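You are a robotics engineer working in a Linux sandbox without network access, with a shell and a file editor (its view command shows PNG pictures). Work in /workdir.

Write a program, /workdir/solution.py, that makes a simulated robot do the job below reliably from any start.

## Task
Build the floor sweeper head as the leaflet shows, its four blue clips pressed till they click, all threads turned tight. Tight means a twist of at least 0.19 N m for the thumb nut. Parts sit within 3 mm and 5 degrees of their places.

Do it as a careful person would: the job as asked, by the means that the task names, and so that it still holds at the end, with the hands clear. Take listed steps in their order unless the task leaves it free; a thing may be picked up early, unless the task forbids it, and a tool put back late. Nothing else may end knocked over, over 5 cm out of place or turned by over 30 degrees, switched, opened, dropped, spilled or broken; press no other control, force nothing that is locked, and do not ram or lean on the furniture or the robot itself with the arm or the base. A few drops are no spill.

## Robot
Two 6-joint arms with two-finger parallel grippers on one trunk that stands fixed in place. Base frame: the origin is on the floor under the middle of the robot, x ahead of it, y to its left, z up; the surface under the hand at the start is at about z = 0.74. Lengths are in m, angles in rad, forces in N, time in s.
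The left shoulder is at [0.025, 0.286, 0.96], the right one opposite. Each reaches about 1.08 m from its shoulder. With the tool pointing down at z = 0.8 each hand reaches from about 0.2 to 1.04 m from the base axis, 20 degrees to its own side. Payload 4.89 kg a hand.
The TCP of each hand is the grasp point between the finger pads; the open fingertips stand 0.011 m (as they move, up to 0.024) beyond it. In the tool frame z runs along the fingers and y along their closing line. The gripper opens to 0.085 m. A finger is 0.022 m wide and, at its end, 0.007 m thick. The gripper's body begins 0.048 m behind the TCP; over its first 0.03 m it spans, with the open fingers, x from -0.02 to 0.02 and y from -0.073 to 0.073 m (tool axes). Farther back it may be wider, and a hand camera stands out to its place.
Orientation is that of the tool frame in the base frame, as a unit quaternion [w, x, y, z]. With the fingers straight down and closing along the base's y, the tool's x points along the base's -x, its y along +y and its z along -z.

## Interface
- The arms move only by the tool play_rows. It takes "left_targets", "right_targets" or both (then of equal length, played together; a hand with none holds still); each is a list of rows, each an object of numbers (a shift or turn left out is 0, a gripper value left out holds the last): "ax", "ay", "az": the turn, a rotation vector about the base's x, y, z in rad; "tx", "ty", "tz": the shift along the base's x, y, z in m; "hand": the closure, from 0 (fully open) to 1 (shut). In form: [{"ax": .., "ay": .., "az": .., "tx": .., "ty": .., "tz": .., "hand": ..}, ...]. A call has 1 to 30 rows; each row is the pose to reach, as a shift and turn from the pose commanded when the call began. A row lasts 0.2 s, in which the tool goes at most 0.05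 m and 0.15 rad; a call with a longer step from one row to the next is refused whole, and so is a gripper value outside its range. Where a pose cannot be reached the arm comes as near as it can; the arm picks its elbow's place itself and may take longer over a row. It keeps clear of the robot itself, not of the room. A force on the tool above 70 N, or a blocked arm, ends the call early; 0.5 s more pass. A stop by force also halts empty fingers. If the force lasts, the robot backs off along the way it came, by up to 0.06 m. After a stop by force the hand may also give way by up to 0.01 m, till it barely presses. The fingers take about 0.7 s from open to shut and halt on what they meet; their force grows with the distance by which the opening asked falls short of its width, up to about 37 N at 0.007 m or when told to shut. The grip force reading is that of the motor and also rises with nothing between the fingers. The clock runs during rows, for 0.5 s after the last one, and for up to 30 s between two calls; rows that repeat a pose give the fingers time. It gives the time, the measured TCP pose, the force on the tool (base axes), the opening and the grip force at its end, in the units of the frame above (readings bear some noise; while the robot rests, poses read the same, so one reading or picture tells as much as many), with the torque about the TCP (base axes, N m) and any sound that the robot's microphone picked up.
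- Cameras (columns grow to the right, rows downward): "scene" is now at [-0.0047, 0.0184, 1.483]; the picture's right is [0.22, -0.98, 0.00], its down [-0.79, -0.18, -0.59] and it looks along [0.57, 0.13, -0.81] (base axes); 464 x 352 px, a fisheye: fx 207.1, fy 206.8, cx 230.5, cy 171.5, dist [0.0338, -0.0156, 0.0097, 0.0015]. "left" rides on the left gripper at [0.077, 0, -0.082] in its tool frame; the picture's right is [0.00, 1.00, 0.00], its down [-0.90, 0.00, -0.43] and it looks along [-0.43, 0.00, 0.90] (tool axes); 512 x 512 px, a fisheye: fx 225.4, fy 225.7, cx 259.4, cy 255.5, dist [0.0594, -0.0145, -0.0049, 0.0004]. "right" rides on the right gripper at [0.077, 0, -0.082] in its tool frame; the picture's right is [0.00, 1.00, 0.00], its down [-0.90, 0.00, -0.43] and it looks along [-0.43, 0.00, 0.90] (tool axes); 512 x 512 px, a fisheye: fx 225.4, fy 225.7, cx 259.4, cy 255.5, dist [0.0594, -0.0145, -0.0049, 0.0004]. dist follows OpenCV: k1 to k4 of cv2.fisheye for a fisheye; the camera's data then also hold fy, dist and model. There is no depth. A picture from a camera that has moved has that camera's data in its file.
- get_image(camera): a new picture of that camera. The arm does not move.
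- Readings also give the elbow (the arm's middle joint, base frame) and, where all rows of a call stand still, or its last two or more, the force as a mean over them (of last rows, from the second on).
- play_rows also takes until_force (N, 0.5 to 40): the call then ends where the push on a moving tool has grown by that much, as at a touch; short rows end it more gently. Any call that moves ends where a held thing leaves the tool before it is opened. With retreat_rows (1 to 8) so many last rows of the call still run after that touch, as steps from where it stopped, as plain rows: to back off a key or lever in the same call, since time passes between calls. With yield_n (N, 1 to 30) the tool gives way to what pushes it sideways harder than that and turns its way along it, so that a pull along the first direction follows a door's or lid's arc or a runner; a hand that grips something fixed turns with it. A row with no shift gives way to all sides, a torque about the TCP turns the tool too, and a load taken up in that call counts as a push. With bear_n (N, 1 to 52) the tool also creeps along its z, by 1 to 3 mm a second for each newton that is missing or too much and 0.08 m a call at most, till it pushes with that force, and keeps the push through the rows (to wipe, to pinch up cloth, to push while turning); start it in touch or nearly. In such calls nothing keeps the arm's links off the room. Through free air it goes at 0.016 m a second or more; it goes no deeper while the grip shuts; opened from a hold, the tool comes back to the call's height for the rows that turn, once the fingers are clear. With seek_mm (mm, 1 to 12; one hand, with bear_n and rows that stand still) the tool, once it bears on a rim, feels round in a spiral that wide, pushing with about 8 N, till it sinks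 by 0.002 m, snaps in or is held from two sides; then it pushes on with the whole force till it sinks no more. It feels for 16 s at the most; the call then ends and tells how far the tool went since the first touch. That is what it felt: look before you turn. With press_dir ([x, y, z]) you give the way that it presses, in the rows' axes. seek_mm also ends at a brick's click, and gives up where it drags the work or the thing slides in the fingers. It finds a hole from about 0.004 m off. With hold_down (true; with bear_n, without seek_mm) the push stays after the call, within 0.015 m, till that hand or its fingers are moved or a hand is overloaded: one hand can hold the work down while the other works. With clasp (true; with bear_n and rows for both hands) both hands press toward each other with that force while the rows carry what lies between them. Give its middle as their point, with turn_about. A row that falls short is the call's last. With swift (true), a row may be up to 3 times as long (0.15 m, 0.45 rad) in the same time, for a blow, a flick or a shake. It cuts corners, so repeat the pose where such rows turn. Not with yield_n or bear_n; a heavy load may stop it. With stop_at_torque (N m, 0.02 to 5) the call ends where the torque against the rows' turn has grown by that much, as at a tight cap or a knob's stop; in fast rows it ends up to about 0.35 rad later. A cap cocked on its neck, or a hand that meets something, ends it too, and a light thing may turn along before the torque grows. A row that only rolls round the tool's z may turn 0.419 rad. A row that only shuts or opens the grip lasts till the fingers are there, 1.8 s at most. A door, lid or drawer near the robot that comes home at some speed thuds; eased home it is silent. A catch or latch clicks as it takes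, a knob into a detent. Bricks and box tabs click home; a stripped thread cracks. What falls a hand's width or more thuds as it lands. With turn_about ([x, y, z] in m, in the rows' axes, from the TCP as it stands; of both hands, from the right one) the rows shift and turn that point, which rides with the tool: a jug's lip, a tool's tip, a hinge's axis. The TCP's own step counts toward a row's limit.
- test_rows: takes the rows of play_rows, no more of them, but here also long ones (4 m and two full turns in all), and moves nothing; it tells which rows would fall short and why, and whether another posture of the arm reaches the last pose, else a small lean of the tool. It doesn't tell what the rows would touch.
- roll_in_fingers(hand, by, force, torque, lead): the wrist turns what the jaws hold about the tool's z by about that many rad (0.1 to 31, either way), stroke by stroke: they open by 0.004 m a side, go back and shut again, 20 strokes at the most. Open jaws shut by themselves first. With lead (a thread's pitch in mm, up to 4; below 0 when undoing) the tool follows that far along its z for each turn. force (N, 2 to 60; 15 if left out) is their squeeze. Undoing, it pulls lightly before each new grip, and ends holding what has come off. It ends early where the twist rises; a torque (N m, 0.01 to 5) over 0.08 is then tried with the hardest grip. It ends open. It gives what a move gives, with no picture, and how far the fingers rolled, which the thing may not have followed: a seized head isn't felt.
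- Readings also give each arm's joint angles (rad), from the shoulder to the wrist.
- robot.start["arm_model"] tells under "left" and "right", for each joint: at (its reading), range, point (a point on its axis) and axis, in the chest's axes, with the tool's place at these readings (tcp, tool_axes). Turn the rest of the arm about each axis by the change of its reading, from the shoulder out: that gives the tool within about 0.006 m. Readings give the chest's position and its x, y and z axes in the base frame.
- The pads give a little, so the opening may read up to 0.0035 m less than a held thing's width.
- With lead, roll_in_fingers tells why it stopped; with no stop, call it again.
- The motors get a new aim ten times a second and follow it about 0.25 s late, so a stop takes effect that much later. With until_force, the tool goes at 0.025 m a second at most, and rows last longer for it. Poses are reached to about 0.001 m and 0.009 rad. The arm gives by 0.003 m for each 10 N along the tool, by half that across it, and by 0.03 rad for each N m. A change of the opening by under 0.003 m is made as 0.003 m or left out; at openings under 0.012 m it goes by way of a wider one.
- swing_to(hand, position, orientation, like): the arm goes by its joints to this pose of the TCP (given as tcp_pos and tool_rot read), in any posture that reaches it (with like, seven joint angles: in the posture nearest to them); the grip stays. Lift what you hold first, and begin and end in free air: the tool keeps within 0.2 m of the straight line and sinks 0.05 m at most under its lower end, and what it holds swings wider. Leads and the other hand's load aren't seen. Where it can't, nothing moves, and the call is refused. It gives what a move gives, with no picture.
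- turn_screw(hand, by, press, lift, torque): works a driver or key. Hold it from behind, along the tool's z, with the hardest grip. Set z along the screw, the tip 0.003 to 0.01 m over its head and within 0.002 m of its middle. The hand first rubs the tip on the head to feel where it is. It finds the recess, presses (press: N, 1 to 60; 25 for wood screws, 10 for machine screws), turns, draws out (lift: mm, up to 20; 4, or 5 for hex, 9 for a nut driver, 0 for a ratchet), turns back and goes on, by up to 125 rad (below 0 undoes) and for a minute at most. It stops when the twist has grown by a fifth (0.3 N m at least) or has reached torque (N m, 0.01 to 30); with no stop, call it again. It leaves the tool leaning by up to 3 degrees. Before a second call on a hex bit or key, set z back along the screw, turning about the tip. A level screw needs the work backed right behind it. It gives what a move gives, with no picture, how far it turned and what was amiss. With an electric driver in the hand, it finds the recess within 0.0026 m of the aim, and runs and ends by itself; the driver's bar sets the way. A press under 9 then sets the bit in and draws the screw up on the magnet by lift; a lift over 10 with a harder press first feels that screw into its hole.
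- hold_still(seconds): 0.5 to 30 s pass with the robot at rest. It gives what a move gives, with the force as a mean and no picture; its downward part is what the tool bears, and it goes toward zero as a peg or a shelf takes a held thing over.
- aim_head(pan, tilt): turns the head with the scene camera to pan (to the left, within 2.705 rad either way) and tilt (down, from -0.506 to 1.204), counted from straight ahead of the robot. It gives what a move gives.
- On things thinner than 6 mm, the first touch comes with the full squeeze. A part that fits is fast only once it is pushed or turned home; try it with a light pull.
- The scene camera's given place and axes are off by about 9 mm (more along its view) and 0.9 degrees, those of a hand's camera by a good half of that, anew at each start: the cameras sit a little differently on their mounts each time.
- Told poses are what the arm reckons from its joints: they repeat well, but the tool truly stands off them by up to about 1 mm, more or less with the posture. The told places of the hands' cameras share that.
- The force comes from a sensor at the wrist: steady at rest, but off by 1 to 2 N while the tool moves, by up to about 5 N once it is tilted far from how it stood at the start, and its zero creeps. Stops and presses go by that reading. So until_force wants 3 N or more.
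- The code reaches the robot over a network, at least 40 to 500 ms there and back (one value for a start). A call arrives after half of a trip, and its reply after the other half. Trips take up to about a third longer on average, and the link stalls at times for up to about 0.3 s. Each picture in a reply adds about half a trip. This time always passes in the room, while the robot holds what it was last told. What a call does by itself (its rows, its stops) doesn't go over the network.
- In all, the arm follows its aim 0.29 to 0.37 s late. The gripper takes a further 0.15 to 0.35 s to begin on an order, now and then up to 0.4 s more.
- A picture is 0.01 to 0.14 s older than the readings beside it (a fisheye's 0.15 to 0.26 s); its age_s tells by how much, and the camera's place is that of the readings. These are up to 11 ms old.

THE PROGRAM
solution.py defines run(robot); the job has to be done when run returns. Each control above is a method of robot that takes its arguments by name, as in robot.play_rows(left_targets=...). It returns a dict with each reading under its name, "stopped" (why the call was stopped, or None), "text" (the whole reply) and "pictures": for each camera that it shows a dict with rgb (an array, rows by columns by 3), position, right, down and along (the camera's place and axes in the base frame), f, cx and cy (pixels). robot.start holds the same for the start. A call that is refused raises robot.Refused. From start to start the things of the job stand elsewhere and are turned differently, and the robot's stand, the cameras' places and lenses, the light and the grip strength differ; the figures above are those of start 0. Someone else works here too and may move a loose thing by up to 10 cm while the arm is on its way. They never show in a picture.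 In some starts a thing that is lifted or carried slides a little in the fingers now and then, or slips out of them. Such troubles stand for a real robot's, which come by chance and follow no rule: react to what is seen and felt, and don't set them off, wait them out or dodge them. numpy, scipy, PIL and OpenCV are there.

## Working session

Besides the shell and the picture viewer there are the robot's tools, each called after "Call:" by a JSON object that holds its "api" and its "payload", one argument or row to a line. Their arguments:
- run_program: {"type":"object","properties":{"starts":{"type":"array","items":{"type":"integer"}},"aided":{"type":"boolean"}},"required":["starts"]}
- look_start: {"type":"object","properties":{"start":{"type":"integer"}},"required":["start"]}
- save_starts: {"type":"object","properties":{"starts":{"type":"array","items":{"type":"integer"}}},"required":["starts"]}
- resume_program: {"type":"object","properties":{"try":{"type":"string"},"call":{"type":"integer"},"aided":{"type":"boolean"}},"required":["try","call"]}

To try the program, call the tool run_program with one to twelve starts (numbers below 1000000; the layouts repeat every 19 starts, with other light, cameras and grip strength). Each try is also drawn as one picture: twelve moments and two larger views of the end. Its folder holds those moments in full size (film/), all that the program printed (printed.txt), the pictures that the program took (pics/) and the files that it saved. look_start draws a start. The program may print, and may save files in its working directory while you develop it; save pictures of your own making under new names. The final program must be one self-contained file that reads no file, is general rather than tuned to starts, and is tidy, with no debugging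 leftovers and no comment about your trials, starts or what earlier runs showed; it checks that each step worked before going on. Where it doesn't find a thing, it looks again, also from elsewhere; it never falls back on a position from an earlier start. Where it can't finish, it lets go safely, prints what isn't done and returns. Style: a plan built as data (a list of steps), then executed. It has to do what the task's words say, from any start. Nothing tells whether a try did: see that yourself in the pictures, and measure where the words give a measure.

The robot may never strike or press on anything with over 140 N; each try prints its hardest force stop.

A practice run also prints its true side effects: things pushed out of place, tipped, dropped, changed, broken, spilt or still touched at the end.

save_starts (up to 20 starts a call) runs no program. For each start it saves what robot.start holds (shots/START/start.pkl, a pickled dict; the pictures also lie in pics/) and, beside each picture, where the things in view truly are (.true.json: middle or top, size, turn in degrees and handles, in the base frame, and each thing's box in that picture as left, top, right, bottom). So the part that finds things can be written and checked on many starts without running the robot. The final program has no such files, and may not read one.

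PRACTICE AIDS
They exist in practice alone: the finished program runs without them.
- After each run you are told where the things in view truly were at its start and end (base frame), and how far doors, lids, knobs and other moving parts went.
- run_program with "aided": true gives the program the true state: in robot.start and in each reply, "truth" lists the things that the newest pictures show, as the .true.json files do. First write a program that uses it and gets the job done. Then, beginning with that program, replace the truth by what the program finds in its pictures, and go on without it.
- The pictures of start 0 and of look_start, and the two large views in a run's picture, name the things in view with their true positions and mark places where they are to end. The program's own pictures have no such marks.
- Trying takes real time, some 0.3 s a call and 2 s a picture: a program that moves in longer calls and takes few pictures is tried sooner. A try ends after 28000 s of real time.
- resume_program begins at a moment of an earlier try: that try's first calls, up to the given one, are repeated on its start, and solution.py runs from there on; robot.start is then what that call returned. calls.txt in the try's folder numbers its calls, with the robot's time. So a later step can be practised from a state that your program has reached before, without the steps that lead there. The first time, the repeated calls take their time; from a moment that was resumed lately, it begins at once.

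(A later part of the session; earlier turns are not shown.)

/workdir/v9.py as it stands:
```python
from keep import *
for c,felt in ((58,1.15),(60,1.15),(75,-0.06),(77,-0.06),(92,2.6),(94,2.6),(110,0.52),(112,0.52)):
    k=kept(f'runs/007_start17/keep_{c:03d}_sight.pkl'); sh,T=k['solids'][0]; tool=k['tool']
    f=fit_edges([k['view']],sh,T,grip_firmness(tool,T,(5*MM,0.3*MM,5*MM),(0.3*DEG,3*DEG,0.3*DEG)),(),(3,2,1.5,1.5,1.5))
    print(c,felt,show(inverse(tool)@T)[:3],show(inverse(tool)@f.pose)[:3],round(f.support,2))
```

```bash
cd /workdir && cat src/70_job.py src/90_run.py
```

```text
# ---------------------------------------------------------------- getting about, and looking round

class Scout:
    """The two arms over the bench: how they travel and what they see there."""

    def __init__(self, robot):
        readings = dict(robot.start)
        self.arms = left, right = [Arm(robot, readings, name) for name in ("left", "right")]
        left.partner, right.partner = right, left
        self.bench = None
        self.shifts = itertools.cycle((0.04, -0.03, 0.0))

    def above(self, arm, T, gap=None):
        """The tool pose T, raised till the hand and what it holds are clear of everything on the bench."""
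        free = (self.bench.free_height if self.bench else BENCH_Z + 0.12) + (arm.grasp.sway if arm.held else 0.0)
        return shifted(T, Z * max(0.0, free - lowest(arm.solids(T, gap))))

    def travel(self, arm, T, gap=None):
        """Takes the hand to T over everything on the bench, and round the leaflet and the other hand."""
        obstacles = arm.partner.solids(arm.partner.pose) + ([self.bench.leaflet] if self.bench else [])
        least = 0.6 * min(clearance(arm.solids(P), obstacles) for P in (arm.aim, T)) - MM
        raised = functools.partial(self.above, arm)
        pulls = (-0.08 * X, 0.12 * arm.side * Y, -0.16 * X, 0.1 * Z)
        detours = [[shifted(raised(P), pull) for P in (arm.aim, T)] for pull in pulls]
        for stops in [[], *detours, [upright_tool((0.5, 0.25 * arm.side, 1.05))]]:
            legs = [arm.route(A, B, raised) for A, B in itertools.pairwise([arm.aim, *stops, T])]
            if all(legs) and all(clearance(arm.solids(P), obstacles) >= least for leg in legs for P in leg):
                return arm.follow(sum(legs, []), gap)
        raise Trouble(f"there is no free way for the {arm.name} hand")

    def park(self, arm):
        spot = upright_tool((0.42, 0.5 * arm.side, 1.0))
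        if norm(arm.aim[:3, 3] - spot[:3, 3]) > 0.02:
            self.travel(arm, spot)

    def go(self, arm, T, gap=None):
        self.park(arm.partner)
        self.travel(arm, T, gap)

    def lookout(self, arm, point, yaws, rise=0.0):
        """A tool pose over the point, at the first of these yaws that the arm can take, or as near as it can get."""
        toward = unit((arm.base - point) * (1, 1, 0))
        for back, yaw in itertools.product(np.arange(0, 0.4, 0.02), yaws):
            T = shifted(self.above(arm, upright_tool(point + back * toward, yaw), FULL_GAP), Z * rise)
            if arm.reaches(T) and clearance(arm.solids(T, FULL_GAP), [self.bench.leaflet]) > 10 * MM:
                return T
        raise Trouble(f"the {arm.name} hand cannot look there")

    def view_from(self, arm, T):
        self.go(arm, T, FULL_GAP)
        return arm.look()

    def views_of(self, arm, point, yaw):
        """Pictures of a place from two sides, the last with the tool over it at this yaw."""
        aside = np.copysign(80 * DEG, -np.sin(yaw))
        return [self.view_from(arm, self.lookout(arm, point, yaws)) for yaws in ((yaw + aside, yaw - aside), (yaw, 0.0))]

    def sweep(self, arm, shift=0.0):
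        """Pictures of the arm's half of the table."""
        board = self.bench.board
        spots = ((0.16, 0.06), (0.16, 0.24), (0.14, 0.42), (0.02, 0.44), (0.02, 0.28), (0.02, 0.14))
        points = [place(board, (x - 2 * max(shift, 0), (y + shift) * arm.side, 0)) for x, y in spots]
        return [self.view_from(arm, self.lookout(arm, point, [heading(board)], 0.06)) for point in points]

    def spot_chassis(self):
        """Roughly where the chassis is."""
        for arm, x, y in zip(itertools.cycle(self.arms), (0.62, 0.66, 0.72, 0.52, 0.6), (0.1, -0.05, 0.2, -0.2, 0.35)):
            fit = find_chassis(self.view_from(arm, upright_tool((x, y, 1.0))))
            if fit.support > 0.3:
                return np.r_[fit.pose[:2, 3], BENCH_Z]
        raise Trouble("the chassis is not to be seen")

    def calibrate(self, arm, centre):
        """Learns from the chassis how the hand's camera sits and tints; gives the chassis's pose."""
        ahead = unit((centre - arm.base) * (1, 1, 0))
        for height in (0.14, 0.17, 0.2):
            spot, bearing = centre - 0.03 * ahead + height * Z, np.arctan2(ahead[1], ahead[0])
            poses = [upright_tool(spot, bearing + yaw * DEG, pitch * DEG)
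                     for yaw, pitch in ((0, 0), (-95, 0), (-40, 30), (40, 30), (95, 0))]
            views = [self.view_from(arm, T) for T in poses if arm.reaches(T)]
            mount, chassis, support = calibration(views) if len(views) > 2 else (None, None, 0.0)
            if support > 0.3:
                arm.mount, arm.white = mount, table_white(views, chassis)
                return chassis
        raise Trouble(f"the {arm.name} camera does not make out the chassis")

    def get_bearings(self):
        """Finds the chassis, calibrates the cameras on it, and finds the loose parts."""
        centre, views = self.spot_chassis(), []
        for arm in self.arms:
            chassis = self.calibrate(arm, centre)
            self.bench = Bench(nudged(chassis, between(chassis, self.bench.board) / 2) if self.bench else chassis)
            views += self.sweep(arm)
        self.survey(views)

    def survey(self, views):
        """Finds all loose parts anew: first those that lie flat, then any that lie on something."""
        bench = self.bench
        KEEP_VIEWS("survey", views, bench)
        bench.loose, bench.inspected = [], None
        leaflet = find_leaflet(views, bench.board)
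        TRACE("leaflet", show(inverse(bench.board) @ leaflet.pose), round(leaflet.support, 2))
        if leaflet.support > 0.35:
            bench.leaflet = (STAND, leaflet.pose)
        search = Search(views, bench)
        x, y, _ = bench.board[:3, 3]
        for anyhow, kind in itertools.product((False, True), LARGEST_FIRST):
            if bench.missing(kind):
                bench.loose += search.find(kind, bench.missing(kind), (x - 0.3, x + 0.33), (y - 0.62, y + 0.62), anyhow)
        TRACE("found", [(t.kind.name.split()[-1], show(t.middle), round(tilt(t.pose) / DEG)) for t in bench.loose])

    def measure(self, views, thing, shift=(1.5 * MM, 1.5 * MM, MM)):
        """Fits a thing that should be where it is thought to be."""
        shape, others = thing.kind.shape, self.bench.solids(thing)[3:]
        fit = fit_edges(views, shape, thing.pose, firmness(shift, 3 * DEG), others, (4, 3, 2, 1.5, 1.5))
        TRACE("measure", thing.kind.name, show(between(thing.pose, fit.pose)), round(fit.support, 2), fit.count)
        KEEP("measure", views[-1], [(thing.kind, fit.pose)])
        return fit

    def stands(self, views, thing, least=0.35):
        """Whether colour and edges show the thing at its pose; None if too little of that place is in sight."""
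        coloured, seen, whole = sum(view.tally(thing, self.bench.solids(thing)[3:]) for view in views)
        if seen <= 0.25 * whole:
            return None
        fit = self.measure(views, thing)
        TRACE("   colour", round(coloured / seen, 2), "seen", round(seen / whole, 2))
        return bool(coloured > 0.4 * seen and fit.support > least and Thing(thing.kind, fit.pose).fills(thing.pose))

    def review(self, arm):
        """Looks the chassis over, and strikes off the fitted parts that have left their seats."""
        bench = self.bench
        bench.reviewed, bench.dropped, bench.inspected = True, set(), None
        views = self.views_of(arm, bench.chassis.middle, -arm.side * 80 * DEG)
        KEEP_VIEWS("review", views, bench)
        self.sight_chassis(views)
        for step in bench.exposed():
            thing = bench.fitted[step]
            if self.stands(views, thing, 0.2) is False:
                print(f"The {step} seems to have left its seat.")
                bench.remove(thing)
                found = Search(views, bench).around(thing.kind, thing.middle, 0.03, thing.pose)
                bench.loose += [found] if found else []

    def look_again(self, step):
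        """Takes stock of the whole bench, from other places than the last time; the step may have done itself."""
        views, shift = [], next(self.shifts)
        for arm in self.arms:
            near = self.views_of(arm, self.bench.chassis.middle, -arm.side * 80 * DEG)
            views += near + self.sweep(arm, shift)
        self.survey(views)
        seated = Thing(step.kind, self.bench.seat(step))
        if self.bench.missing(step.kind) and not step.finish and self.stands(near, seated):
            self.bench.fit(step, seated)

    def inspect(self, arm, thing, yaw=0.0):
        """Looks at a loose thing closely and corrects its pose; it may have been moved, or be gone."""
        bench, spot = self.bench, thing.middle
        views = self.views_of(arm, spot, yaw)
        KEEP_VIEWS("inspect", views, bench)
        search = Search(views, bench, thing)
        found = search.around(thing.kind, spot, 0.02, thing.pose) or search.around(thing.kind, spot, 0.12)
        if not found:
            KEEP("gone", views[0], [(thing.kind, thing.pose)]); KEEP("gone2", views[1], [(thing.kind, thing.pose)])
            bench.remove(thing)
            raise Trouble(f"a {thing.kind.name} is no longer where it was")
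        TRACE("inspect", thing.kind.name, "moved", show(found.middle - spot), "tilt", round(tilt(found.pose) / DEG), *[(l[1], l[4], l[2]) for l in LOG if l[3] is found.pose])
        KEEP("found", views[1], [(thing.kind, found.pose)])
        thing.pose = found.pose
        bench.inspected = (arm, thing) if norm(found.middle - spot) < 25 * MM else None

    def look_for(self, arm, kind, spot):
        """Looks for a part that has slipped from the fingers near this spot."""
        bench, views = self.bench, self.views_of(arm, spot, 0.0)
        KEEP_VIEWS("lost", views, bench)
        found = Search(views, bench).around(kind, spot, 0.12)
        TRACE("look for", kind.name, "at", show(spot), "found", found and (show(found.middle), round(tilt(found.pose) / DEG), *[(l[1], l[4], l[2]) for l in LOG if l[3] is found.pose]))
        found and KEEP("found", views[1], [(kind, found.pose)])  # DEV
        bench.loose += [found] if found else []

    def sight_chassis(self, views, *others):
        """Corrects the pose of the chassis, which has some play in its stops, by its cover and by what shows of it."""
        bench = self.bench
        prior = firmness((1.5 * MM, 1.5 * MM, 0.4 * MM), (0.1 * DEG, 0.1 * DEG, 0.3 * DEG))
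        for landmark in [thing for step, thing in bench.fitted.items() if step.covers] + [bench.chassis]:
            level = shifted(landmark.pose, Z * (bench.board[2, 3] - bench.chassis.pose[2, 3]))
            solids = [thing.solid for thing in bench.things(landmark)] + list(others)
            fit = fit_edges(views, landmark.kind.shape, landmark.pose, prior, solids, (3, 2, 1.5, 1.5), level)
            TRACE("   chassis" + " by hood" * (landmark is not bench.chassis), show(between(bench.board, fit.pose)), round(fit.support, 2), fit.count)
            if fit.support > 0.3 and fit.count > 50:
                bench.correct(fit.pose @ inverse(landmark.pose) @ bench.chassis.pose)

    def sight(self, arm):
        """Corrects the pose of the held part, and that of the chassis if it is near."""
        view, tool = arm.look(), arm.pose
        fit = fit_held(view, arm.carried, tool)
        TRACE("sight", show(between(arm.held.pose, inverse(tool) @ fit.pose)), round(fit.support, 2), fit.count)
        KEEP("sight", view, [(arm.held.kind, fit.pose)], tool=tool, gap=arm.gap)
        if fit.support > 0.2:
            arm.held.pose = inverse(tool) @ fit.pose
        if norm(tool[:3, 3] - self.bench.chassis.middle) < 0.17:
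            self.sight_chassis([view], arm.carried.solid)


# ---------------------------------------------------------------- doing the job

class Job(Scout):
    """Carries out a plan, step by step."""

    def __init__(self, robot):
        super().__init__(robot)
        self.origin = None  # where the part in hand was taken from

    def pick(self, arm, thing, grasp):
        """Takes hold of the thing; if it may be caught on something, tells whether a light pull frees it."""
        bench, T, self.origin = self.bench, thing.pose @ grasp.tool, thing.pose
        spare = min(grasp.room(thing.pose, bench.solids(thing)[2:]), grasp.own_room + 3 * MM)
        gap = grasp.opening + np.clip(spare - 1.5 * MM, 0, 3.5 * MM) * (1 if grasp.width < 5 * MM else 2)
        up = unit(Z - T[2, 1] * T[:3, 1])
        near = shifted(T, 35 * MM * up)
        bench.doubts.append(T)
        bench.inspected = None
        self.go(arm, self.above(arm, near, gap), gap)
        if up[2] < 0.999 and arm.feel(near) or arm.feel(T) and norm(between(arm.pose, T)[:3]) > 1.5 * MM:
            raise Trouble(f"the fingers met something on the way to a {thing.kind.name}")
        arm.take(thing, grasp)
        may_catch = grasp.sway or thing in bench.strays() or thing not in bench.loose
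        bench.remove(thing)
        if may_catch and arm.feel(near, 6.0):
            return False
        bench.doubts.pop()
        return True

    def let_go(self, arm):
        """Leaves the held part where it is and rises; gives the part."""
        thing = arm.release()
        self.bench.loose.append(thing)
        arm.move(self.above(arm, arm.aim))
        return thing

    def set_down(self, arm, spot):
        self.go(arm, self.above(arm, spot @ inverse(arm.held.pose)))
        self.sight(arm)
        arm.feel(shifted(spot, -6 * MM * Z) @ inverse(arm.held.pose))
        self.let_go(arm)

    def hand_over(self, giver, meeting, grasp):
        taker = giver.partner
        self.go(giver, meeting @ inverse(giver.held.pose))
        self.sight(giver)
        thing = giver.carried
        self.travel(taker, backed(thing.pose @ grasp.tool, 0.1), grasp.opening + 8 * MM)
        taker.move(backed(thing.pose @ grasp.tool, 0.035))
        view = taker.look()
        fit = fit_edges([view], thing.kind.shape, thing.pose, firmness(1.5 * MM, DEG), giver.solids(giver.pose)[:1])
        TRACE("handover", show(between(thing.pose, fit.pose)), round(fit.support, 2), fit.count)
        KEEP("handover", view, [(thing.kind, fit.pose)])
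        if fit.support > 0.3:
            thing.pose = fit.pose
        taker.move(backed(thing.pose @ grasp.tool, 0.025))
        if taker.feel(thing.pose @ grasp.tool):
            raise Trouble(f"the {taker.name} hand met something on the way to the {thing.kind.name}")
        taker.take(thing, grasp)
        giver.release()
        giver.move(backed(giver.aim, 0.1))

    def seat(self, arm, step, yaw):
        """Brings the held part down on its seat."""
        name, goal = step.kind.name, (step.drop + step.proud) * MM
        hover, enough = (step.entry + 4) * MM, goal + min(3.5 * MM, (step.entry * MM - goal) / 2)

        def tool_at(height):
            return self.bench.seat(step, yaw, height) @ inverse(arm.held.pose)

        def too_high():
            TRACE("   height", show(between(self.bench.seat(step, yaw), arm.carried.pose)), arm.readings[arm.name + "_force"])
            return arm.carried.pose[2, 3] > self.bench.seat(step, yaw, enough)[2, 3]

        self.go(arm, self.above(arm, tool_at(hover)))
        self.sight(arm)
        for _ in range(2):
            if arm.feel(tool_at(hover)):
                raise Trouble(f"the {name} met something above its seat")
            arm.settle()
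            self.sight(arm)
            arm.feel(tool_at(hover - MM))
            if not arm.feel(tool_at(goal if step.drop else goal - 3 * MM), 5.0) or not too_high():
                return
            for options in ({}, {"seek_mm": 3}):
                arm.press(9, rows=2, **options)
                if not too_high():
                    return
        raise Trouble(f"the {name} does not go into its seat")

    def confirm(self, arm, thing, step, yaw):
        """Makes sure that the part that has just been let go is where it should be."""
        views = self.views_of(arm, thing.middle, tool_yaw(arm.aim))
        self.sight_chassis(views)
        thing.pose = seat = self.bench.seat(step, yaw, step.proud * MM)
        if not self.stands(views, thing):
            self.inspect(arm, thing, tool_yaw(arm.aim))
            if not thing.fills(seat):
                raise Trouble(f"the {thing.kind.name} does not sit in its place")

    def click(self, arm, step, clip, _):
        """Presses on a clip with the shut fingertips till it snaps."""
        T = upright_tool(np.r_[clip.middle[:2], highest([clip.solid]) + tip_reach(0.0)], tool_yaw(arm.aim))
        arm.move(self.above(arm, T, 0.0), 0.0)
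        arm.move(shifted(T, 8 * MM * Z))
        arm.feel(shifted(T, -4 * MM * Z))
        for force in CLICK_FORCES:
            if "snap" not in arm.sounds:
                arm.press(force)
                TRACE("pressed", force, show(between(T, arm.pose)), arm.sounds)
        arm.move(self.above(arm, arm.aim))
        if "snap" not in arm.sounds:
            raise Trouble("the clip did not click")

    def screw(self, arm, step, nut, axis):
        """Runs a nut down its stud till it is tight; one that binds on the way is taken off again."""
        bench, width, yaw, turned = self.bench, 25.6 * MM, tool_yaw(arm.aim), 0.0

        def reach_for(base):
            T = upright_tool((*axis[:2], base + 3 * MM + tip_reach(width)), yaw)
            self.go(arm, self.above(arm, T), width + 10 * MM)
            if arm.feel(T):
                raise Trouble("the fingers met something on the way to the nut")

        for _ in range(3):
            reach_for(nut.pose[2, 3])
            stopped, limit = "", turned + 2 * np.pi * (nut.pose[2, 3] - bench.seat(step)[2, 3] + 2 * MM) / MM
            while not stopped and turned < limit:
                more, stopped = arm.roll(min(25.0, limit - turned + 0.2), TIGHT)
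                turned += more
                TRACE("rolled", round(turned, 1), stopped, show(arm.pose))
            arm.move(self.above(arm, arm.aim))
            nut.pose = shifted(nut.pose, Z * max(-turned / (2 * np.pi) * MM, bench.seat(step)[2, 3] - nut.pose[2, 3]))
            views = self.views_of(arm, nut.middle, yaw)
            self.sight_chassis(views)
            nut.pose = self.measure(views, nut, (0.5 * MM, 0.5 * MM, 4 * MM)).pose
            if "torque asked for" in stopped:
                if nut.fills(bench.seat(step)):
                    return
                break
        reach_for(nut.pose[2, 3])
        arm.roll(-min(31.0, turned + 3), 2 * TIGHT)
        nut.pose = bench.seat(step, height=step.proud * MM)
        raise Trouble("the nut did not run down tight")

    def finish_fast(self, arm, step, thing):
        """Deals with a gripped part that does not come loose: a clip or nut that is on its seat stays there."""
        fast, seat = self.let_go(arm), self.bench.seat(step)
        fast.pose = thing.pose
        if not step.finish or fast.kind is not step.kind or norm(between(seat, fast.pose)[:2]) > 4 * MM:
            raise Trouble(f"the {fast.kind.name} does not come loose")
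        if step.finish == "screw":
            self.screw(arm, step, fast, fast.middle)
        elif not fast.fills(seat):
            raise Trouble(f"the {fast.kind.name} is stuck askew")
        self.bench.fit(step, fast)

    def advance(self, step):
        """Makes the next move toward the step: a close look, the moving of a part, or the fitting itself."""
        bench = self.bench
        for thing in bench.loose:
            if thing.kind is step.kind and not step.finish and thing.fills(bench.seat(step)):
                return bench.fit(step, thing)
        due = bench.dropped or step.covers and not bench.reviewed
        if due and bench.exposed() and not bench.strays() and not any(map(bench.missing, bench.dropped)):
            return self.review(min(self.arms, key=lambda arm: norm(arm.aim[:3, 3] - bench.chassis.middle)))
        move = next_move(bench, self.arms, step)
        if move is None:
            raise Trouble(f"no {step.kind.name} is to be had")
        arm, thing = move.arm, move.thing
        if bench.inspected != (arm, thing):
            return self.inspect(arm, thing, tool_yaw(thing.pose @ move.grasp.tool))
        TRACE("move", arm.name, thing.kind.name, "cost", round(move.cost, 1), "grasp", move.grasp.width, move.grasp.cost, round(slant(thing.pose @ move.grasp.tool) / DEG), "at", show(thing.pose), "aside" * (move.place is not None), "SNATCH" * bool(move.grasp.sway), "handover" * bool(move.second))
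        if not self.pick(arm, thing, move.grasp):
            return self.finish_fast(arm, step, thing)
        if move.place is not None:
            return self.set_down(arm, move.place)
        if move.second:
            self.hand_over(arm, move.meeting, move.second)
            arm = arm.partner
        arm.sounds = ""
        self.seat(arm, step, move.yaw)
        thing = self.let_go(arm)
        axis = thing.middle
        self.confirm(arm, thing, step, move.yaw)
        if step.finish:
            getattr(self, step.finish)(arm, step, thing, axis)
        bench.fit(step, thing)

    def free_hands(self):
        """Gets both hands empty and clear of the bench; gives what slipped out of them, and about where."""
        lost = []
        for arm in sorted(self.arms, key=lambda arm: bool(arm.held)):
            if arm.held and not arm.spans(arm.grasp):
                thing = arm.release()
                back = (self.origin[:3, 3] - thing.middle) * (1, 1, 0)
                spot = thing.middle + unit(back) * min(norm(back), 0.07)
                lost.append((arm, thing.kind, np.r_[spot[:2], BENCH_Z]))
                self.bench.dropped.add(thing.kind)
            elif not arm.held and arm.gap < FULL_GAP - 5 * MM:
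                arm.release()
            if clearance(arm.solids(arm.pose), arm.partner.solids(arm.partner.pose), 0.05) < 0.05 and not arm.held:
                arm.feel(backed(arm.aim, 0.1), 10.0)
            raised = self.above(arm, arm.aim)
            if raised[2, 3] > arm.aim[2, 3] + MM and arm.feel(raised, 10.0) and arm.held:
                self.let_go(arm)
            arm.settle()
        for arm in self.arms:
            if arm.held:
                spots = (free_place(self.bench, arm, arm.grasp, rest, self.bench.solids()) for rest in arm.grasp.rests)
                self.set_down(arm, next((spot for spot in spots if spot is not None), self.origin))
        return lost

    def recover(self, step, thorough):
        lost = self.free_hands()
        for arm, kind, spot in lost:
            self.look_for(arm, kind, spot)
        if thorough and not lost or any(map(self.bench.missing, {step.kind, *self.bench.dropped})):
            self.look_again(step)

    def withdraw(self):
        """Leaves the bench with empty hands."""
        for action in [self.free_hands] * bool(self.bench) + [functools.partial(self.park, arm) for arm in self.arms]:
            try:
                action()
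            except MISHAPS as trouble:
                print(f"While withdrawing, {trouble}.")

    def carry_out(self, plan):
        """Works at the first step of the plan that is not done, till all are."""
        moves, troubles, shaken = collections.Counter(), collections.Counter(), False
        while step := next((step for step in plan if step not in self.bench.fitted), None):
            if moves[step] == MOST_MOVES or troubles[step] == MOST_TROUBLES:
                raise Trouble(f"the {step} could not be fitted")
            moves[step] += 1
            try:
                if shaken:
                    self.recover(step, troubles[step] % 2 == 0)
                else:
                    CHECKPOINT(self, plan.index(step), moves[step])
                    self.advance(step)
                shaken = False
            except MISHAPS as trouble:
                print(f"{step}: {trouble}.")
                isinstance(trouble, Trouble) or print(__import__("traceback").format_exc())  # DEV
                troubles[step] += 1
                shaken = True


def run(robot):
    job = Job(robot)
    try:
        job.get_bearings()
        job.carry_out(PLAN)
    except MISHAPS as trouble:
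        print(f"Giving up: {trouble}.")
    finally:
        job.withdraw()
    undone = [step for step in PLAN if not job.bench or step not in job.bench.fitted]
    for step in undone:
        print(f"Not done: {step}.")
    if not undone:
        print("The sweeper head is built.")
```

```bash
cd /workdir && cat src/95_dev.py; cat tmp/drop.py; cat build.sh; cat log.sh; cat keep.py; cat vw.py; cat tmp/v9.py
```

```text
import pickle as _pickle, json as _json, os as _os, time as _time
np.set_printoptions(suppress=True, linewidth=200, legacy="1.25")
_KINDS = {k.name: k for k in LARGEST_FIRST + [BASE]}
_config = _json.load(open("/workdir/dev.json")) if _os.path.exists("/workdir/dev.json") else {}


def show(v):
    v = np.asarray(v)
    if v.shape == (4, 4):
        v = between(np.eye(4), v)
    return " ".join(f"{x:.1f}" for x in v * np.array([1000, 1000, 1000, 57.3, 57.3, 57.3])[:len(v)])


def TRACE(*a):
    open("trace.txt", "a").write(" ".join([f"[{_Counter.n}]"] + [str(x) for x in a]) + "\n")


_print = print


def print(*a):
    TRACE("!!!", *a)
    _print(f"[{_Counter.n}]", *a)


def TRACE_CALL(arm, reply):
    extra = {k: v for k, v in reply.items() if k not in _Counter.usual and v and not k.endswith("mean force") and "joints allow" not in k and not k.startswith("stop")}
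    if reply["stopped"] and "as much as was asked" not in reply["stopped"] or extra:
        TRACE("   reply:", reply["stopped"], extra)


def _against_truth(thing):
    near = [t for t in _Counter.truth if t["name"].endswith(thing.kind.name)]
    if near:
        t = min(near, key=lambda t: norm(thing.middle - t["centre"]))
        off = t["centre"] - thing.middle
        if norm(off) > 2.2 * MM or abs(t["tilt"] - tilt(thing.pose) / DEG) > 4 and thing.kind is not BRUSH_ROLLER:
            TRACE("      TRUTH off", show(off), "tilt", t["tilt"], "mine", round(tilt(thing.pose) / DEG))


def KEEP(tag, view, items, **more):
    k = dict(tag=tag, call=_Counter.n, picture=view.picture, pose=view.pose, white=view.white, items=[(k.name, T) for k, T in items], truth=_Counter.truth, **more)
    for kind, T in items:
        _against_truth(Thing(kind, T))
    _pickle.dump(k, open(f"keep_{_Counter.n:03d}_{tag}.pkl", "wb"))


def KEEP_VIEWS(tag, views, bench):
    LOG.clear(); LAST.clear()
    k = dict(views=[(v.picture, v.pose, v.white, v.blockers[0][1]) for v in views], bench=_bench_data(bench), truth=list(_Counter.truths.values()))
    _pickle.dump(k, open(f"views_{_Counter.n:03d}_{tag}.pkl", "wb"))


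class _Counter:
    n = 0
    usual = set()
    truth, truths = [], {}

    def __init__(self, robot, start):
        self._robot, self.start, self.Refused = robot, start, robot.Refused

    def __getattr__(self, name):
        def call(**kw):
            reply = getattr(self._robot, name)(**kw)
            _Counter.n += 1
            if name == "get_image" and reply.get("truth"):
                _Counter.truth = reply["truth"]["things"] if isinstance(reply["truth"], dict) else reply["truth"]
                open("truth.txt", "a").write(f"[{_Counter.n}] " + "; ".join(f"{t['name']} {t['centre']} {t['yaw']} {t['tilt']}" for t in _Counter.truth) + "\n")
                _Counter.truths.update({(t["name"], tuple(np.round(t["centre"], 2))): {**t, "call": _Counter.n} for t in _Counter.truth})
            open("replies.txt", "a").write(f"--- {_Counter.n} {name} { {k: v for k, v in kw.items() if 'targets' not in k} }\n{reply['text']}\n")
            return reply
        return call


class _Stop(BaseException):
    pass


def _bench_data(bench):
    return dict(leaflet=bench.leaflet[1] if bench.leaflet[0] is STAND else None, board=bench.board, chassis=bench.chassis.pose, doubts=list(bench.doubts),
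                fitted={PLAN.index(s): t.pose for s, t in bench.fitted.items()}, loose=[(t.kind.name, t.pose) for t in bench.loose])


def _bench_from(data):
    bench = Bench(data["board"])
    if data.get("leaflet") is not None:
        bench.leaflet = STAND, data["leaflet"]
    bench.chassis.pose, bench.doubts = data["chassis"], list(data["doubts"])
    bench.fitted = {PLAN[i]: Thing(PLAN[i].kind, T) for i, T in data["fitted"].items()}
    bench.loose = [Thing(_KINDS[n], T) for n, T in data["loose"]]
    return bench


def CHECKPOINT(job, index, moves):
    bench, arms = job.bench, job.arms
    state = dict(index=index, calls=_Counter.n, start={k: v for k, v in arms[0].robot.start.items() if k not in ("pictures", "truth")},
                 readings={k: v for k, v in arms[0].readings.items() if k not in ("pictures", "truth")},
                 arms=[(a.mount, a.white, a.aim) for a in arms], bench=_bench_data(bench), reviewed=bench.reviewed,
                 inspected=bench.inspected and bench.inspected[1] in bench.loose and (arms.index(bench.inspected[0]), bench.loose.index(bench.inspected[1])))
    _pickle.dump(state, open(f"state_{_Counter.n:03d}.pkl", "wb"))
    TRACE(f"== step {index} {PLAN[index].kind.name} move {moves}, t {arms[0].readings['t']}, cpu {_time.process_time():.0f}")
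    if index >= _config.get("stop", 99):
        raise _Stop()


_final_run = run


def run(robot):
    resumed = robot.start.get("t", 1) > 0
    state = _pickle.load(open(_config["state"], "rb")) if resumed else None
    proxy = _Counter(robot, state["start"] if resumed else robot.start)
    _Counter.seed = proxy.start["pictures"]["scene"]["position"][0] + proxy.start["pictures"]["left"]["position"][1] if "pictures" in proxy.start else 0
    _Counter.usual = set(proxy.start) | {"truth", "pictures"}
    if resumed:
        def get_bearings(job):
            _Counter.n = state["calls"]
            job.arms[0].readings.update(state["readings"])
            for arm, (arm.mount, arm.white, arm.aim) in zip(job.arms, state["arms"]):
                pass
            job.bench = _bench_from(state["bench"])
            job.bench.reviewed = state["reviewed"]
            if state["inspected"]:
                job.bench.inspected = job.arms[state["inspected"][0]], job.bench.loose[state["inspected"][1]]
            if _config.get("script"):
                exec(open(_config["script"]).read(), {**globals(), "job": job, "robot": proxy})
        Job.get_bearings = get_bearings
    if _config.get("patch"):
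        exec(open(_config["patch"]).read(), globals())
    try:
        _final_run(proxy)
    except _Stop:
        pass
if _config.get("noscrew", True):
    Job.screw = lambda *a: None
_rng = np.random.default_rng(int(abs(_Counter.seed) * 1e6) % 100000 + _config.get("salt", 0))
_todo = {s: list(_rng.uniform(0.25, 1.0, _rng.binomial(_config.get("most", 2), _config.get("odds", {}).get(s.kind.name, 0.0)))) for s in PLAN}
TRACE("drops", [(PLAN.index(s), np.round(f, 2).tolist()) for s, f in _todo.items() if f])
_seat, _follow = Job.seat, Arm.follow
def _dropping_seat(job, arm, step, yaw):
    arm.drop_at = _todo[step].pop() if _todo[step] else None
    return _seat(job, arm, step, yaw)
def _dropping_follow(arm, poses, gap=None):
    f = getattr(arm, "drop_at", None)
    if f is None or not arm.held:
        return _follow(arm, poses, gap)
    arm.drop_at = None
    k = max(1, int(len(poses) * f) - 2)
    first = max(0, k - 15)
    first and arm.play(poses[:first])
    batch = (poses + poses[-1:] * 4)[first:k + 4]
    rows = [dict(zip(("tx", "ty", "tz", "ax", "ay", "az"), between(arm.aim, T).tolist())) for T in batch]
    rows[k - first]["hand"] = float(np.clip(1 - (arm.gap + 14 * MM) / FULL_GAP, 0, 1))
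    stopped = arm.call("play_rows", **{f"{arm.name}_targets": rows})["stopped"]
    arm.aim = arm.pose if stopped else batch[-1]
    TRACE("DROP", arm.held.kind.name, "hand ends at", show(inverse(_jobs[0].bench.board) @ arm.carried.pose))
    raise Trouble("dropped on purpose")
_jobs = []
_init = Job.__init__
def _new(job, robot):
    _init(job, robot); _jobs.append(job)
Job.__init__, Job.seat, Arm.follow = _new, _dropping_seat, _dropping_follow
#!/bin/bash
cd /workdir; cat src/[0-9]*.py > solution.py; python3 -m py_compile solution.py; wc -l solution.py
#!/bin/bash
# log.sh RUN_startS [first call] [last call]
d=$(ls -d runs/$1 runs/$1_* 2>/dev/null | head -1); awk -v a=${2:-0} -v b=${3:-99999} '{n=substr($1,2)+0; if(n>=a&&n<=b) print}' $d/trace.txt | grep -v "${V:-^$}" | cut -c1-${W:-220}
from meas import *
import sys,time,os
def TRACE(*a): pass
def TRACE_CALL(*a): pass
def KEEP(*a,**k): pass
KINDS={k.name:k for k in LARGEST_FIRST+[BASE]}
def rundir(r): return (glob.glob(f'runs/{r}')+sorted(glob.glob(f'runs/{r}_*')))[0]
def kept(path):
    k=pk(path); v=View(k['picture'],white=k['white']); v.pose=k['pose']
    if 'tool' in k: v.blockers=[(gripper(k['gap']+2*MM,whole=False),k['tool'])]
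    k['view']=v; k['solids']=[(KINDS[n].shape,T) for n,T in k['items']]
    return k
if __name__=='__main__':
    d=rundir(sys.argv[1]); ims=[]
    for c in sys.argv[3:]:
        k=kept(glob.glob(f'{d}/keep_{int(c):03d}_*.pkl')[0]); sh,T=k['solids'][0]
        ims.append(overlay(k['view'],k['solids'],place(T,sh.middle),float(sys.argv[2]),500 if len(sys.argv)<10 else 380))
    save('tmp/a.png',grid(ims,3 if len(sys.argv)<10 else 4))
from keep import *
def bench_from(data):
    bench = Bench(data["board"])
    if data.get("leaflet") is not None: bench.leaflet = STAND, data["leaflet"]
    bench.chassis.pose, bench.doubts = data["chassis"], list(data["doubts"])
    bench.fitted = {PLAN[i]: Thing(PLAN[i].kind, T) for i, T in data["fitted"].items()}
    bench.loose = [Thing(KINDS[n], T) for n, T in data["loose"]]
    return bench
def load_views(run,call):
    k=pk(glob.glob(f'{rundir(run)}/views_{call:03d}_*.pkl')[0]); V=[]
    for pic,P,white,tool in k['views']:
        v=View(pic,white=white); v.pose=P; v.blockers=[(gripper(FULL_GAP,whole=False),tool)]; V.append(v)
    return V,bench_from(k['bench']),k
def nearest(V,p,n=6):
    V=[v for v in V if v.clear(np.array([p]))[0]]
    return sorted(V,key=lambda v:norm(v.eye-p))[:n]
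if __name__=='__main__':
    V,b,k=load_views(sys.argv[1],int(sys.argv[2])); p=np.array(list(map(float,sys.argv[3:6]))); w=float(sys.argv[6])
    items=[t.solid for t in b.things(b.chassis) if norm(t.middle-p)<w] if len(sys.argv)>7 else []
    save('tmp/a.png',grid([overlay(v,items,p,w,450) for v in nearest(V,p)],3))
import sys; sys.path.insert(0,'/workdir')
from vw import *
class Rb: pass
def arms_of(run):
    st=pk(sorted(glob.glob(rundir(run)+'/state_*.pkl'))[0]); r=Rb(); r.start=st['start']; rd=dict(st['readings'])
    A=[Arm(r,rd,n) for n in ('left','right')]; A[0].partner,A[1].partner=A[1],A[0]; return A
def describe(m):
    if not m: return None
    T=m.thing.pose@m.grasp.tool
    return f"{m.arm.name} {m.thing.kind.name} cost {m.cost:.1f} width {m.grasp.width*1000:.1f} gcost {m.grasp.cost:.1f} at {show(place(m.grasp.tool,[0,0,tip_reach(m.grasp.width)]))} slant {slant(T)/DEG:.0f} aside {m.place is not None} snatch {bool(m.grasp.sway)} hand {bool(m.second)}"
if __name__=='__main__':
  ims=[]
  for run,call,name,p in (('014_start50',161,'brush roller',(0.589,-0.074)),('014_start51',149,'brush roller',(0.535,-0.107)),('014_start48',538,'roller comb',(0.756,0.086)),('014_start48',159,'brush roller',(0.707,0.048)),('014_start52',504,'hood',(0.749,0.18))):
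    V,b,k=load_views(run,call); K=KINDS[name]; b.correct(b.chassis.pose)
    f=Search(V,b).around(K,np.r_[p,0.75],0.12); b.loose.append(f); t0=time.time()
    step=next(s for s in PLAN if s not in b.fitted and s.kind is K); A=arms_of(run)
    m=next_move(b,A,step); print(run,name,f.middle.round(3),'strays',len(b.strays()),'exposed',[s.kind.name[-5:] for s in b.exposed()],describe(m),round(time.time()-t0,1))
    t0=time.time(); print('     snatch:',describe(snatch_move(b,A,f,b.solids(f))),round(time.time()-t0,1))
```

```bash
cd /workdir && ls runs/016_start71 | head -80; V="chassis|colour" W=230 ./log.sh 016_start71 320 400
```

```text
calls.txt
film
film.png
keep_053_found.pkl
keep_058_sight.pkl
keep_060_sight.pkl
keep_068_measure.pkl
keep_072_found.pkl
keep_077_sight.pkl
keep_079_sight.pkl
keep_087_measure.pkl
keep_091_found.pkl
keep_096_sight.pkl
keep_098_sight.pkl
keep_106_measure.pkl
keep_110_found.pkl
keep_115_sight.pkl
keep_117_sight.pkl
keep_125_measure.pkl
keep_130_found.pkl
keep_135_sight.pkl
keep_137_sight.pkl
keep_145_measure.pkl
keep_149_found.pkl
keep_154_sight.pkl
keep_156_sight.pkl
keep_164_measure.pkl
keep_169_found.pkl
keep_174_sight.pkl
keep_176_sight.pkl
keep_184_measure.pkl
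keep_193_found.pkl
keep_198_sight.pkl
keep_200_sight.pkl
keep_208_measure.pkl
keep_217_found.pkl
keep_222_sight.pkl
keep_224_sight.pkl
keep_232_measure.pkl
keep_242_found.pkl
keep_247_sight.pkl
keep_249_sight.pkl
keep_257_measure.pkl
keep_266_found.pkl
keep_271_sight.pkl
keep_273_sight.pkl
keep_281_measure.pkl
keep_285_found.pkl
keep_290_sight.pkl
keep_293_handover.pkl
keep_301_sight.pkl
keep_303_sight.pkl
keep_313_measure.pkl
keep_317_found.pkl
keep_328_found.pkl
keep_332_measure.pkl
keep_337_found.pkl
keep_343_sight.pkl
keep_345_sight.pkl
keep_354_measure.pkl
keep_359_found.pkl
keep_367_found.pkl
keep_409_found.pkl
keep_417_found.pkl
keep_459_found.pkl
keep_467_found.pkl
keep_509_found.pkl
keep_517_found.pkl
pics
printed.txt
replies.txt
solution.py
state_048.pkl
state_053.pkl
state_068.pkl
state_072.pkl
state_087.pkl
state_091.pkl
state_106.pkl
state_110.pkl
[321] DROP dust box hand ends at 79.8 -0.4 95.6 -0.0 -0.2 0.3
[321] !!! dust box at x 78.85, y 0 mm on the chassis: dropped on purpose.
[328] look for dust box at 804.4 148.4 750.0 found ('841.6 158.9 763.6', 90, (0.78, 0.56, [(179, 0.56, 0), (151, 0.68, 0), (150, 0.68, -2)]))
[328] == step 12 dust box move 4, t 635.9, cpu 116
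[332]    chassis 0.6 -0.3 -0.2 0.0 0.0 0.1 0.55 1435
[332] measure roller comb -1.7 0.1 -0.5 0.2 3.3 0.2 0.61 422
[332]    colour 0.97 seen 0.86
[332] measure roller comb 0.1 0.1 0.2 -0.6 -0.8 0.1 0.59 396
[332]    colour 0.98 seen 0.98
[332] == step 12 dust box move 5, t 645.8, cpu 118
[337] inspect dust box moved 0.3 0.8 0.2 tilt 2 (0.84, 0.54, [(203, 0.54, 2), (120, 0.66, 0), (120, 0.66, -2)])
[337] == step 12 dust box move 6, t 661.0, cpu 123
[337] move right dust box cost 0.1 grasp 0.0029 0.0 2 at 846.7 -19.1 751.0 0.3 -1.6 0.1   
[343] sight -1.0 -0.1 -0.3 -0.0 0.1 -0.0 0.68 185
[343]    chassis -0.0 0.5 0.3 0.0 0.0 0.1 0.48 605
[345] sight 0.1 -0.1 0.1 -0.1 0.2 -0.0 0.69 184
[345]    chassis 0.4 0.6 0.4 -0.0 0.0 0.3 0.34 416
[347]    height -0.0 0.1 8.4 -0.1 -0.1 0.2 [-1.8, 1.3, 0.2]
[348]    height -0.2 0.2 0.6 -0.1 -0.1 0.2 [-0.5, 0.2, 0.1]
[354]    chassis 0.7 0.6 0.5 -0.0 0.0 0.2 0.38 1134
[354] measure dust box -1.0 0.0 0.5 -0.2 1.1 0.1 0.57 543
[354]    colour 0.92 seen 0.93
[354] == step 13 dust box move 1, t 697.8, cpu 126
[359] inspect dust box moved -0.1 0.3 1.4 tilt 0 (0.88, 0.41, [(124, 0.41, 2), (121, 0.66, 0), (121, 0.66, -2)])
[359]       TRUTH off 0.5 -0.2 -1.1 tilt 90 mine 0
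[359] == step 13 dust box move 2, t 726.4, cpu 146
[359] move left dust box cost -0.4 grasp 0.0029 0.0 0 at 841.5 159.2 751.1 0.0 -0.0 13.6   
[361] !!! dust box at x -78.85, y 0 mm on the chassis: the fingers met something on the way to a dust box.
[363] == step 13 dust box move 4, t 741.6, cpu 147
[367] inspect dust box moved 0.2 -0.2 -1.3 tilt 0 (0.88, 0.45, [(148, 0.45, 2), (135, 0.71, 0), (135, 0.71, -2)])
[367]       TRUTH off 0.3 0.0 0.3 tilt 90 mine 0
[367] == step 13 dust box move 5, t 748.9, cpu 153
[367] move left dust box cost -0.2 grasp 0.0029 0.2 0 at 841.7 159.0 749.7 0.0 -0.0 13.5   
[369] !!! dust box at x -78.85, y 0 mm on the chassis: the fingers met something on the way to a dust box.
```

```bash
cd /workdir && ./py vw.py 016_start71 359 0.842 0.159 0.764 0.17 1 && V="chassis|colour" W=200 ./log.sh 016_start71 400 600 | grep -v "== step" | head -50
```

```text
[404] leaflet 241.8 -11.4 -9.5 0.0 0.0 3.0 0.53
[404] found [('hood', '813.7 458.2 778.8', 0), ('box', '841.2 159.3 764.8', 88), ('bracket', '785.8 269.0 774.3', 0), ('nut', '715.0 -23.0 758.3', 0), ('nut', '915.3 -223.0 747.9', 0)]
[409] inspect dust box moved 0.3 0.1 -0.2 tilt 1 (0.89, 0.42, [(135, 0.42, 2), (121, 0.66, 0), (121, 0.66, -2)])
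[409]       TRUTH off 0.5 -0.5 -0.6 tilt 90 mine 1
[409] move left dust box cost -0.1 grasp 0.0029 0.1 1 at 841.8 159.6 750.6 0.4 -1.2 13.7   
[411] !!! dust box at x -78.85, y 0 mm on the chassis: the fingers met something on the way to a dust box.
[417] inspect dust box moved -0.4 0.3 -0.4 tilt 0 (0.84, 0.44, [(144, 0.44, 2), (143, 0.74, -2), (142, 0.74, 0)])
[417]       TRUTH off 0.9 -0.8 -0.1 tilt 90 mine 0
[417] move left dust box cost -0.1 grasp 0.0029 0.1 0 at 841.1 159.8 750.1 -0.0 -0.0 13.4   
[419] !!! dust box at x -78.85, y 0 mm on the chassis: the fingers met something on the way to a dust box.
[454] leaflet 242.0 -8.9 -10.2 0.0 0.0 1.9 0.41
[454] found [('hood', '813.6 458.2 778.4', 0), ('box', '841.4 159.4 764.8', 90), ('bracket', '785.8 269.2 774.3', 0), ('nut', '916.8 -223.3 746.5', 0), ('nut', '715.4 -23.1 758.0', 0)]
[459] inspect dust box moved 0.3 -0.2 -0.4 tilt 1 (0.88, 0.45, [(153, 0.45, 2), (134, 0.71, 0), (134, 0.71, -2)])
[459]       TRUTH off 0.4 -0.3 -0.3 tilt 90 mine 1
[459] move left dust box cost -0.0 grasp 0.0029 0.4 1 at 841.9 159.4 750.3 0.2 -1.1 13.6   
[461] !!! dust box at x -78.85, y 0 mm on the chassis: the fingers met something on the way to a dust box.
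[467] inspect dust box moved -0.5 0.4 0.2 tilt 0 (0.86, 0.44, [(142, 0.44, 2), (136, 0.72, 0), (136, 0.71, -2)])
[467]       TRUTH off 0.8 -0.7 -0.6 tilt 90 mine 0
[467] move left dust box cost 0.0 grasp 0.0029 0.0 0 at 841.2 159.7 750.6 -0.0 -0.0 13.5   
[469] !!! dust box at x -78.85, y 0 mm on the chassis: the fingers met something on the way to a dust box.
[504] leaflet 237.2 -9.1 -8.1 0.0 -0.0 3.3 0.45
[504] found [('hood', '813.7 457.9 778.7', 0), ('box', '841.4 159.5 764.8', 90), ('bracket', '785.8 269.1 774.8', 0), ('nut', '715.1 -23.1 758.3', 0), ('nut', '916.4 -223.1 747.4', 0)]
[509] inspect dust box moved 0.2 -0.1 -0.0 tilt 1 (0.89, 0.43, [(139, 0.43, 2), (128, 0.69, 0), (128, 0.69, -2)])
[509]       TRUTH off 0.5 -0.4 -0.8 tilt 90 mine 1
[509] move left dust box cost 0.1 grasp 0.0029 0.30000000000000004 1 at 841.7 159.6 750.8 0.6 -0.8 13.6   
[511] !!! dust box at x -78.85, y 0 mm on the chassis: the fingers met something on the way to a dust box.
[517] inspect dust box moved -0.5 0.2 -0.1 tilt 0 (0.84, 0.42, [(133, 0.42, 2), (132, 0.7, 0), (132, 0.7, -2)])
[517]       TRUTH off 1.0 -0.6 -0.7 tilt 90 mine 0
[517] move left dust box cost 0.1 grasp 0.0029 0.30000000000000004 0 at 841.0 159.6 750.7 -0.0 0.0 13.4   
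[519] !!! dust box at x -78.85, y 0 mm on the chassis: the fingers met something on the way to a dust box.
[519] !!! Giving up: the dust box at x -78.85, y 0 mm on the chassis could not be fitted.
[522] !!! Not done: dust box at x -78.85, y 0 mm on the chassis.
[522] !!! Not done: hood at x 0, y 0 mm on the chassis.
[522] !!! Not done: pole bracket at x 0, y 0 mm on the chassis.
[522] !!! Not done: thumb nut at x 0, y 55 mm on the chassis.
[522] !!! Not done: thumb nut at x 0, y -55 mm on the chassis.
[522] end, cpu 364 peak MB 545
```

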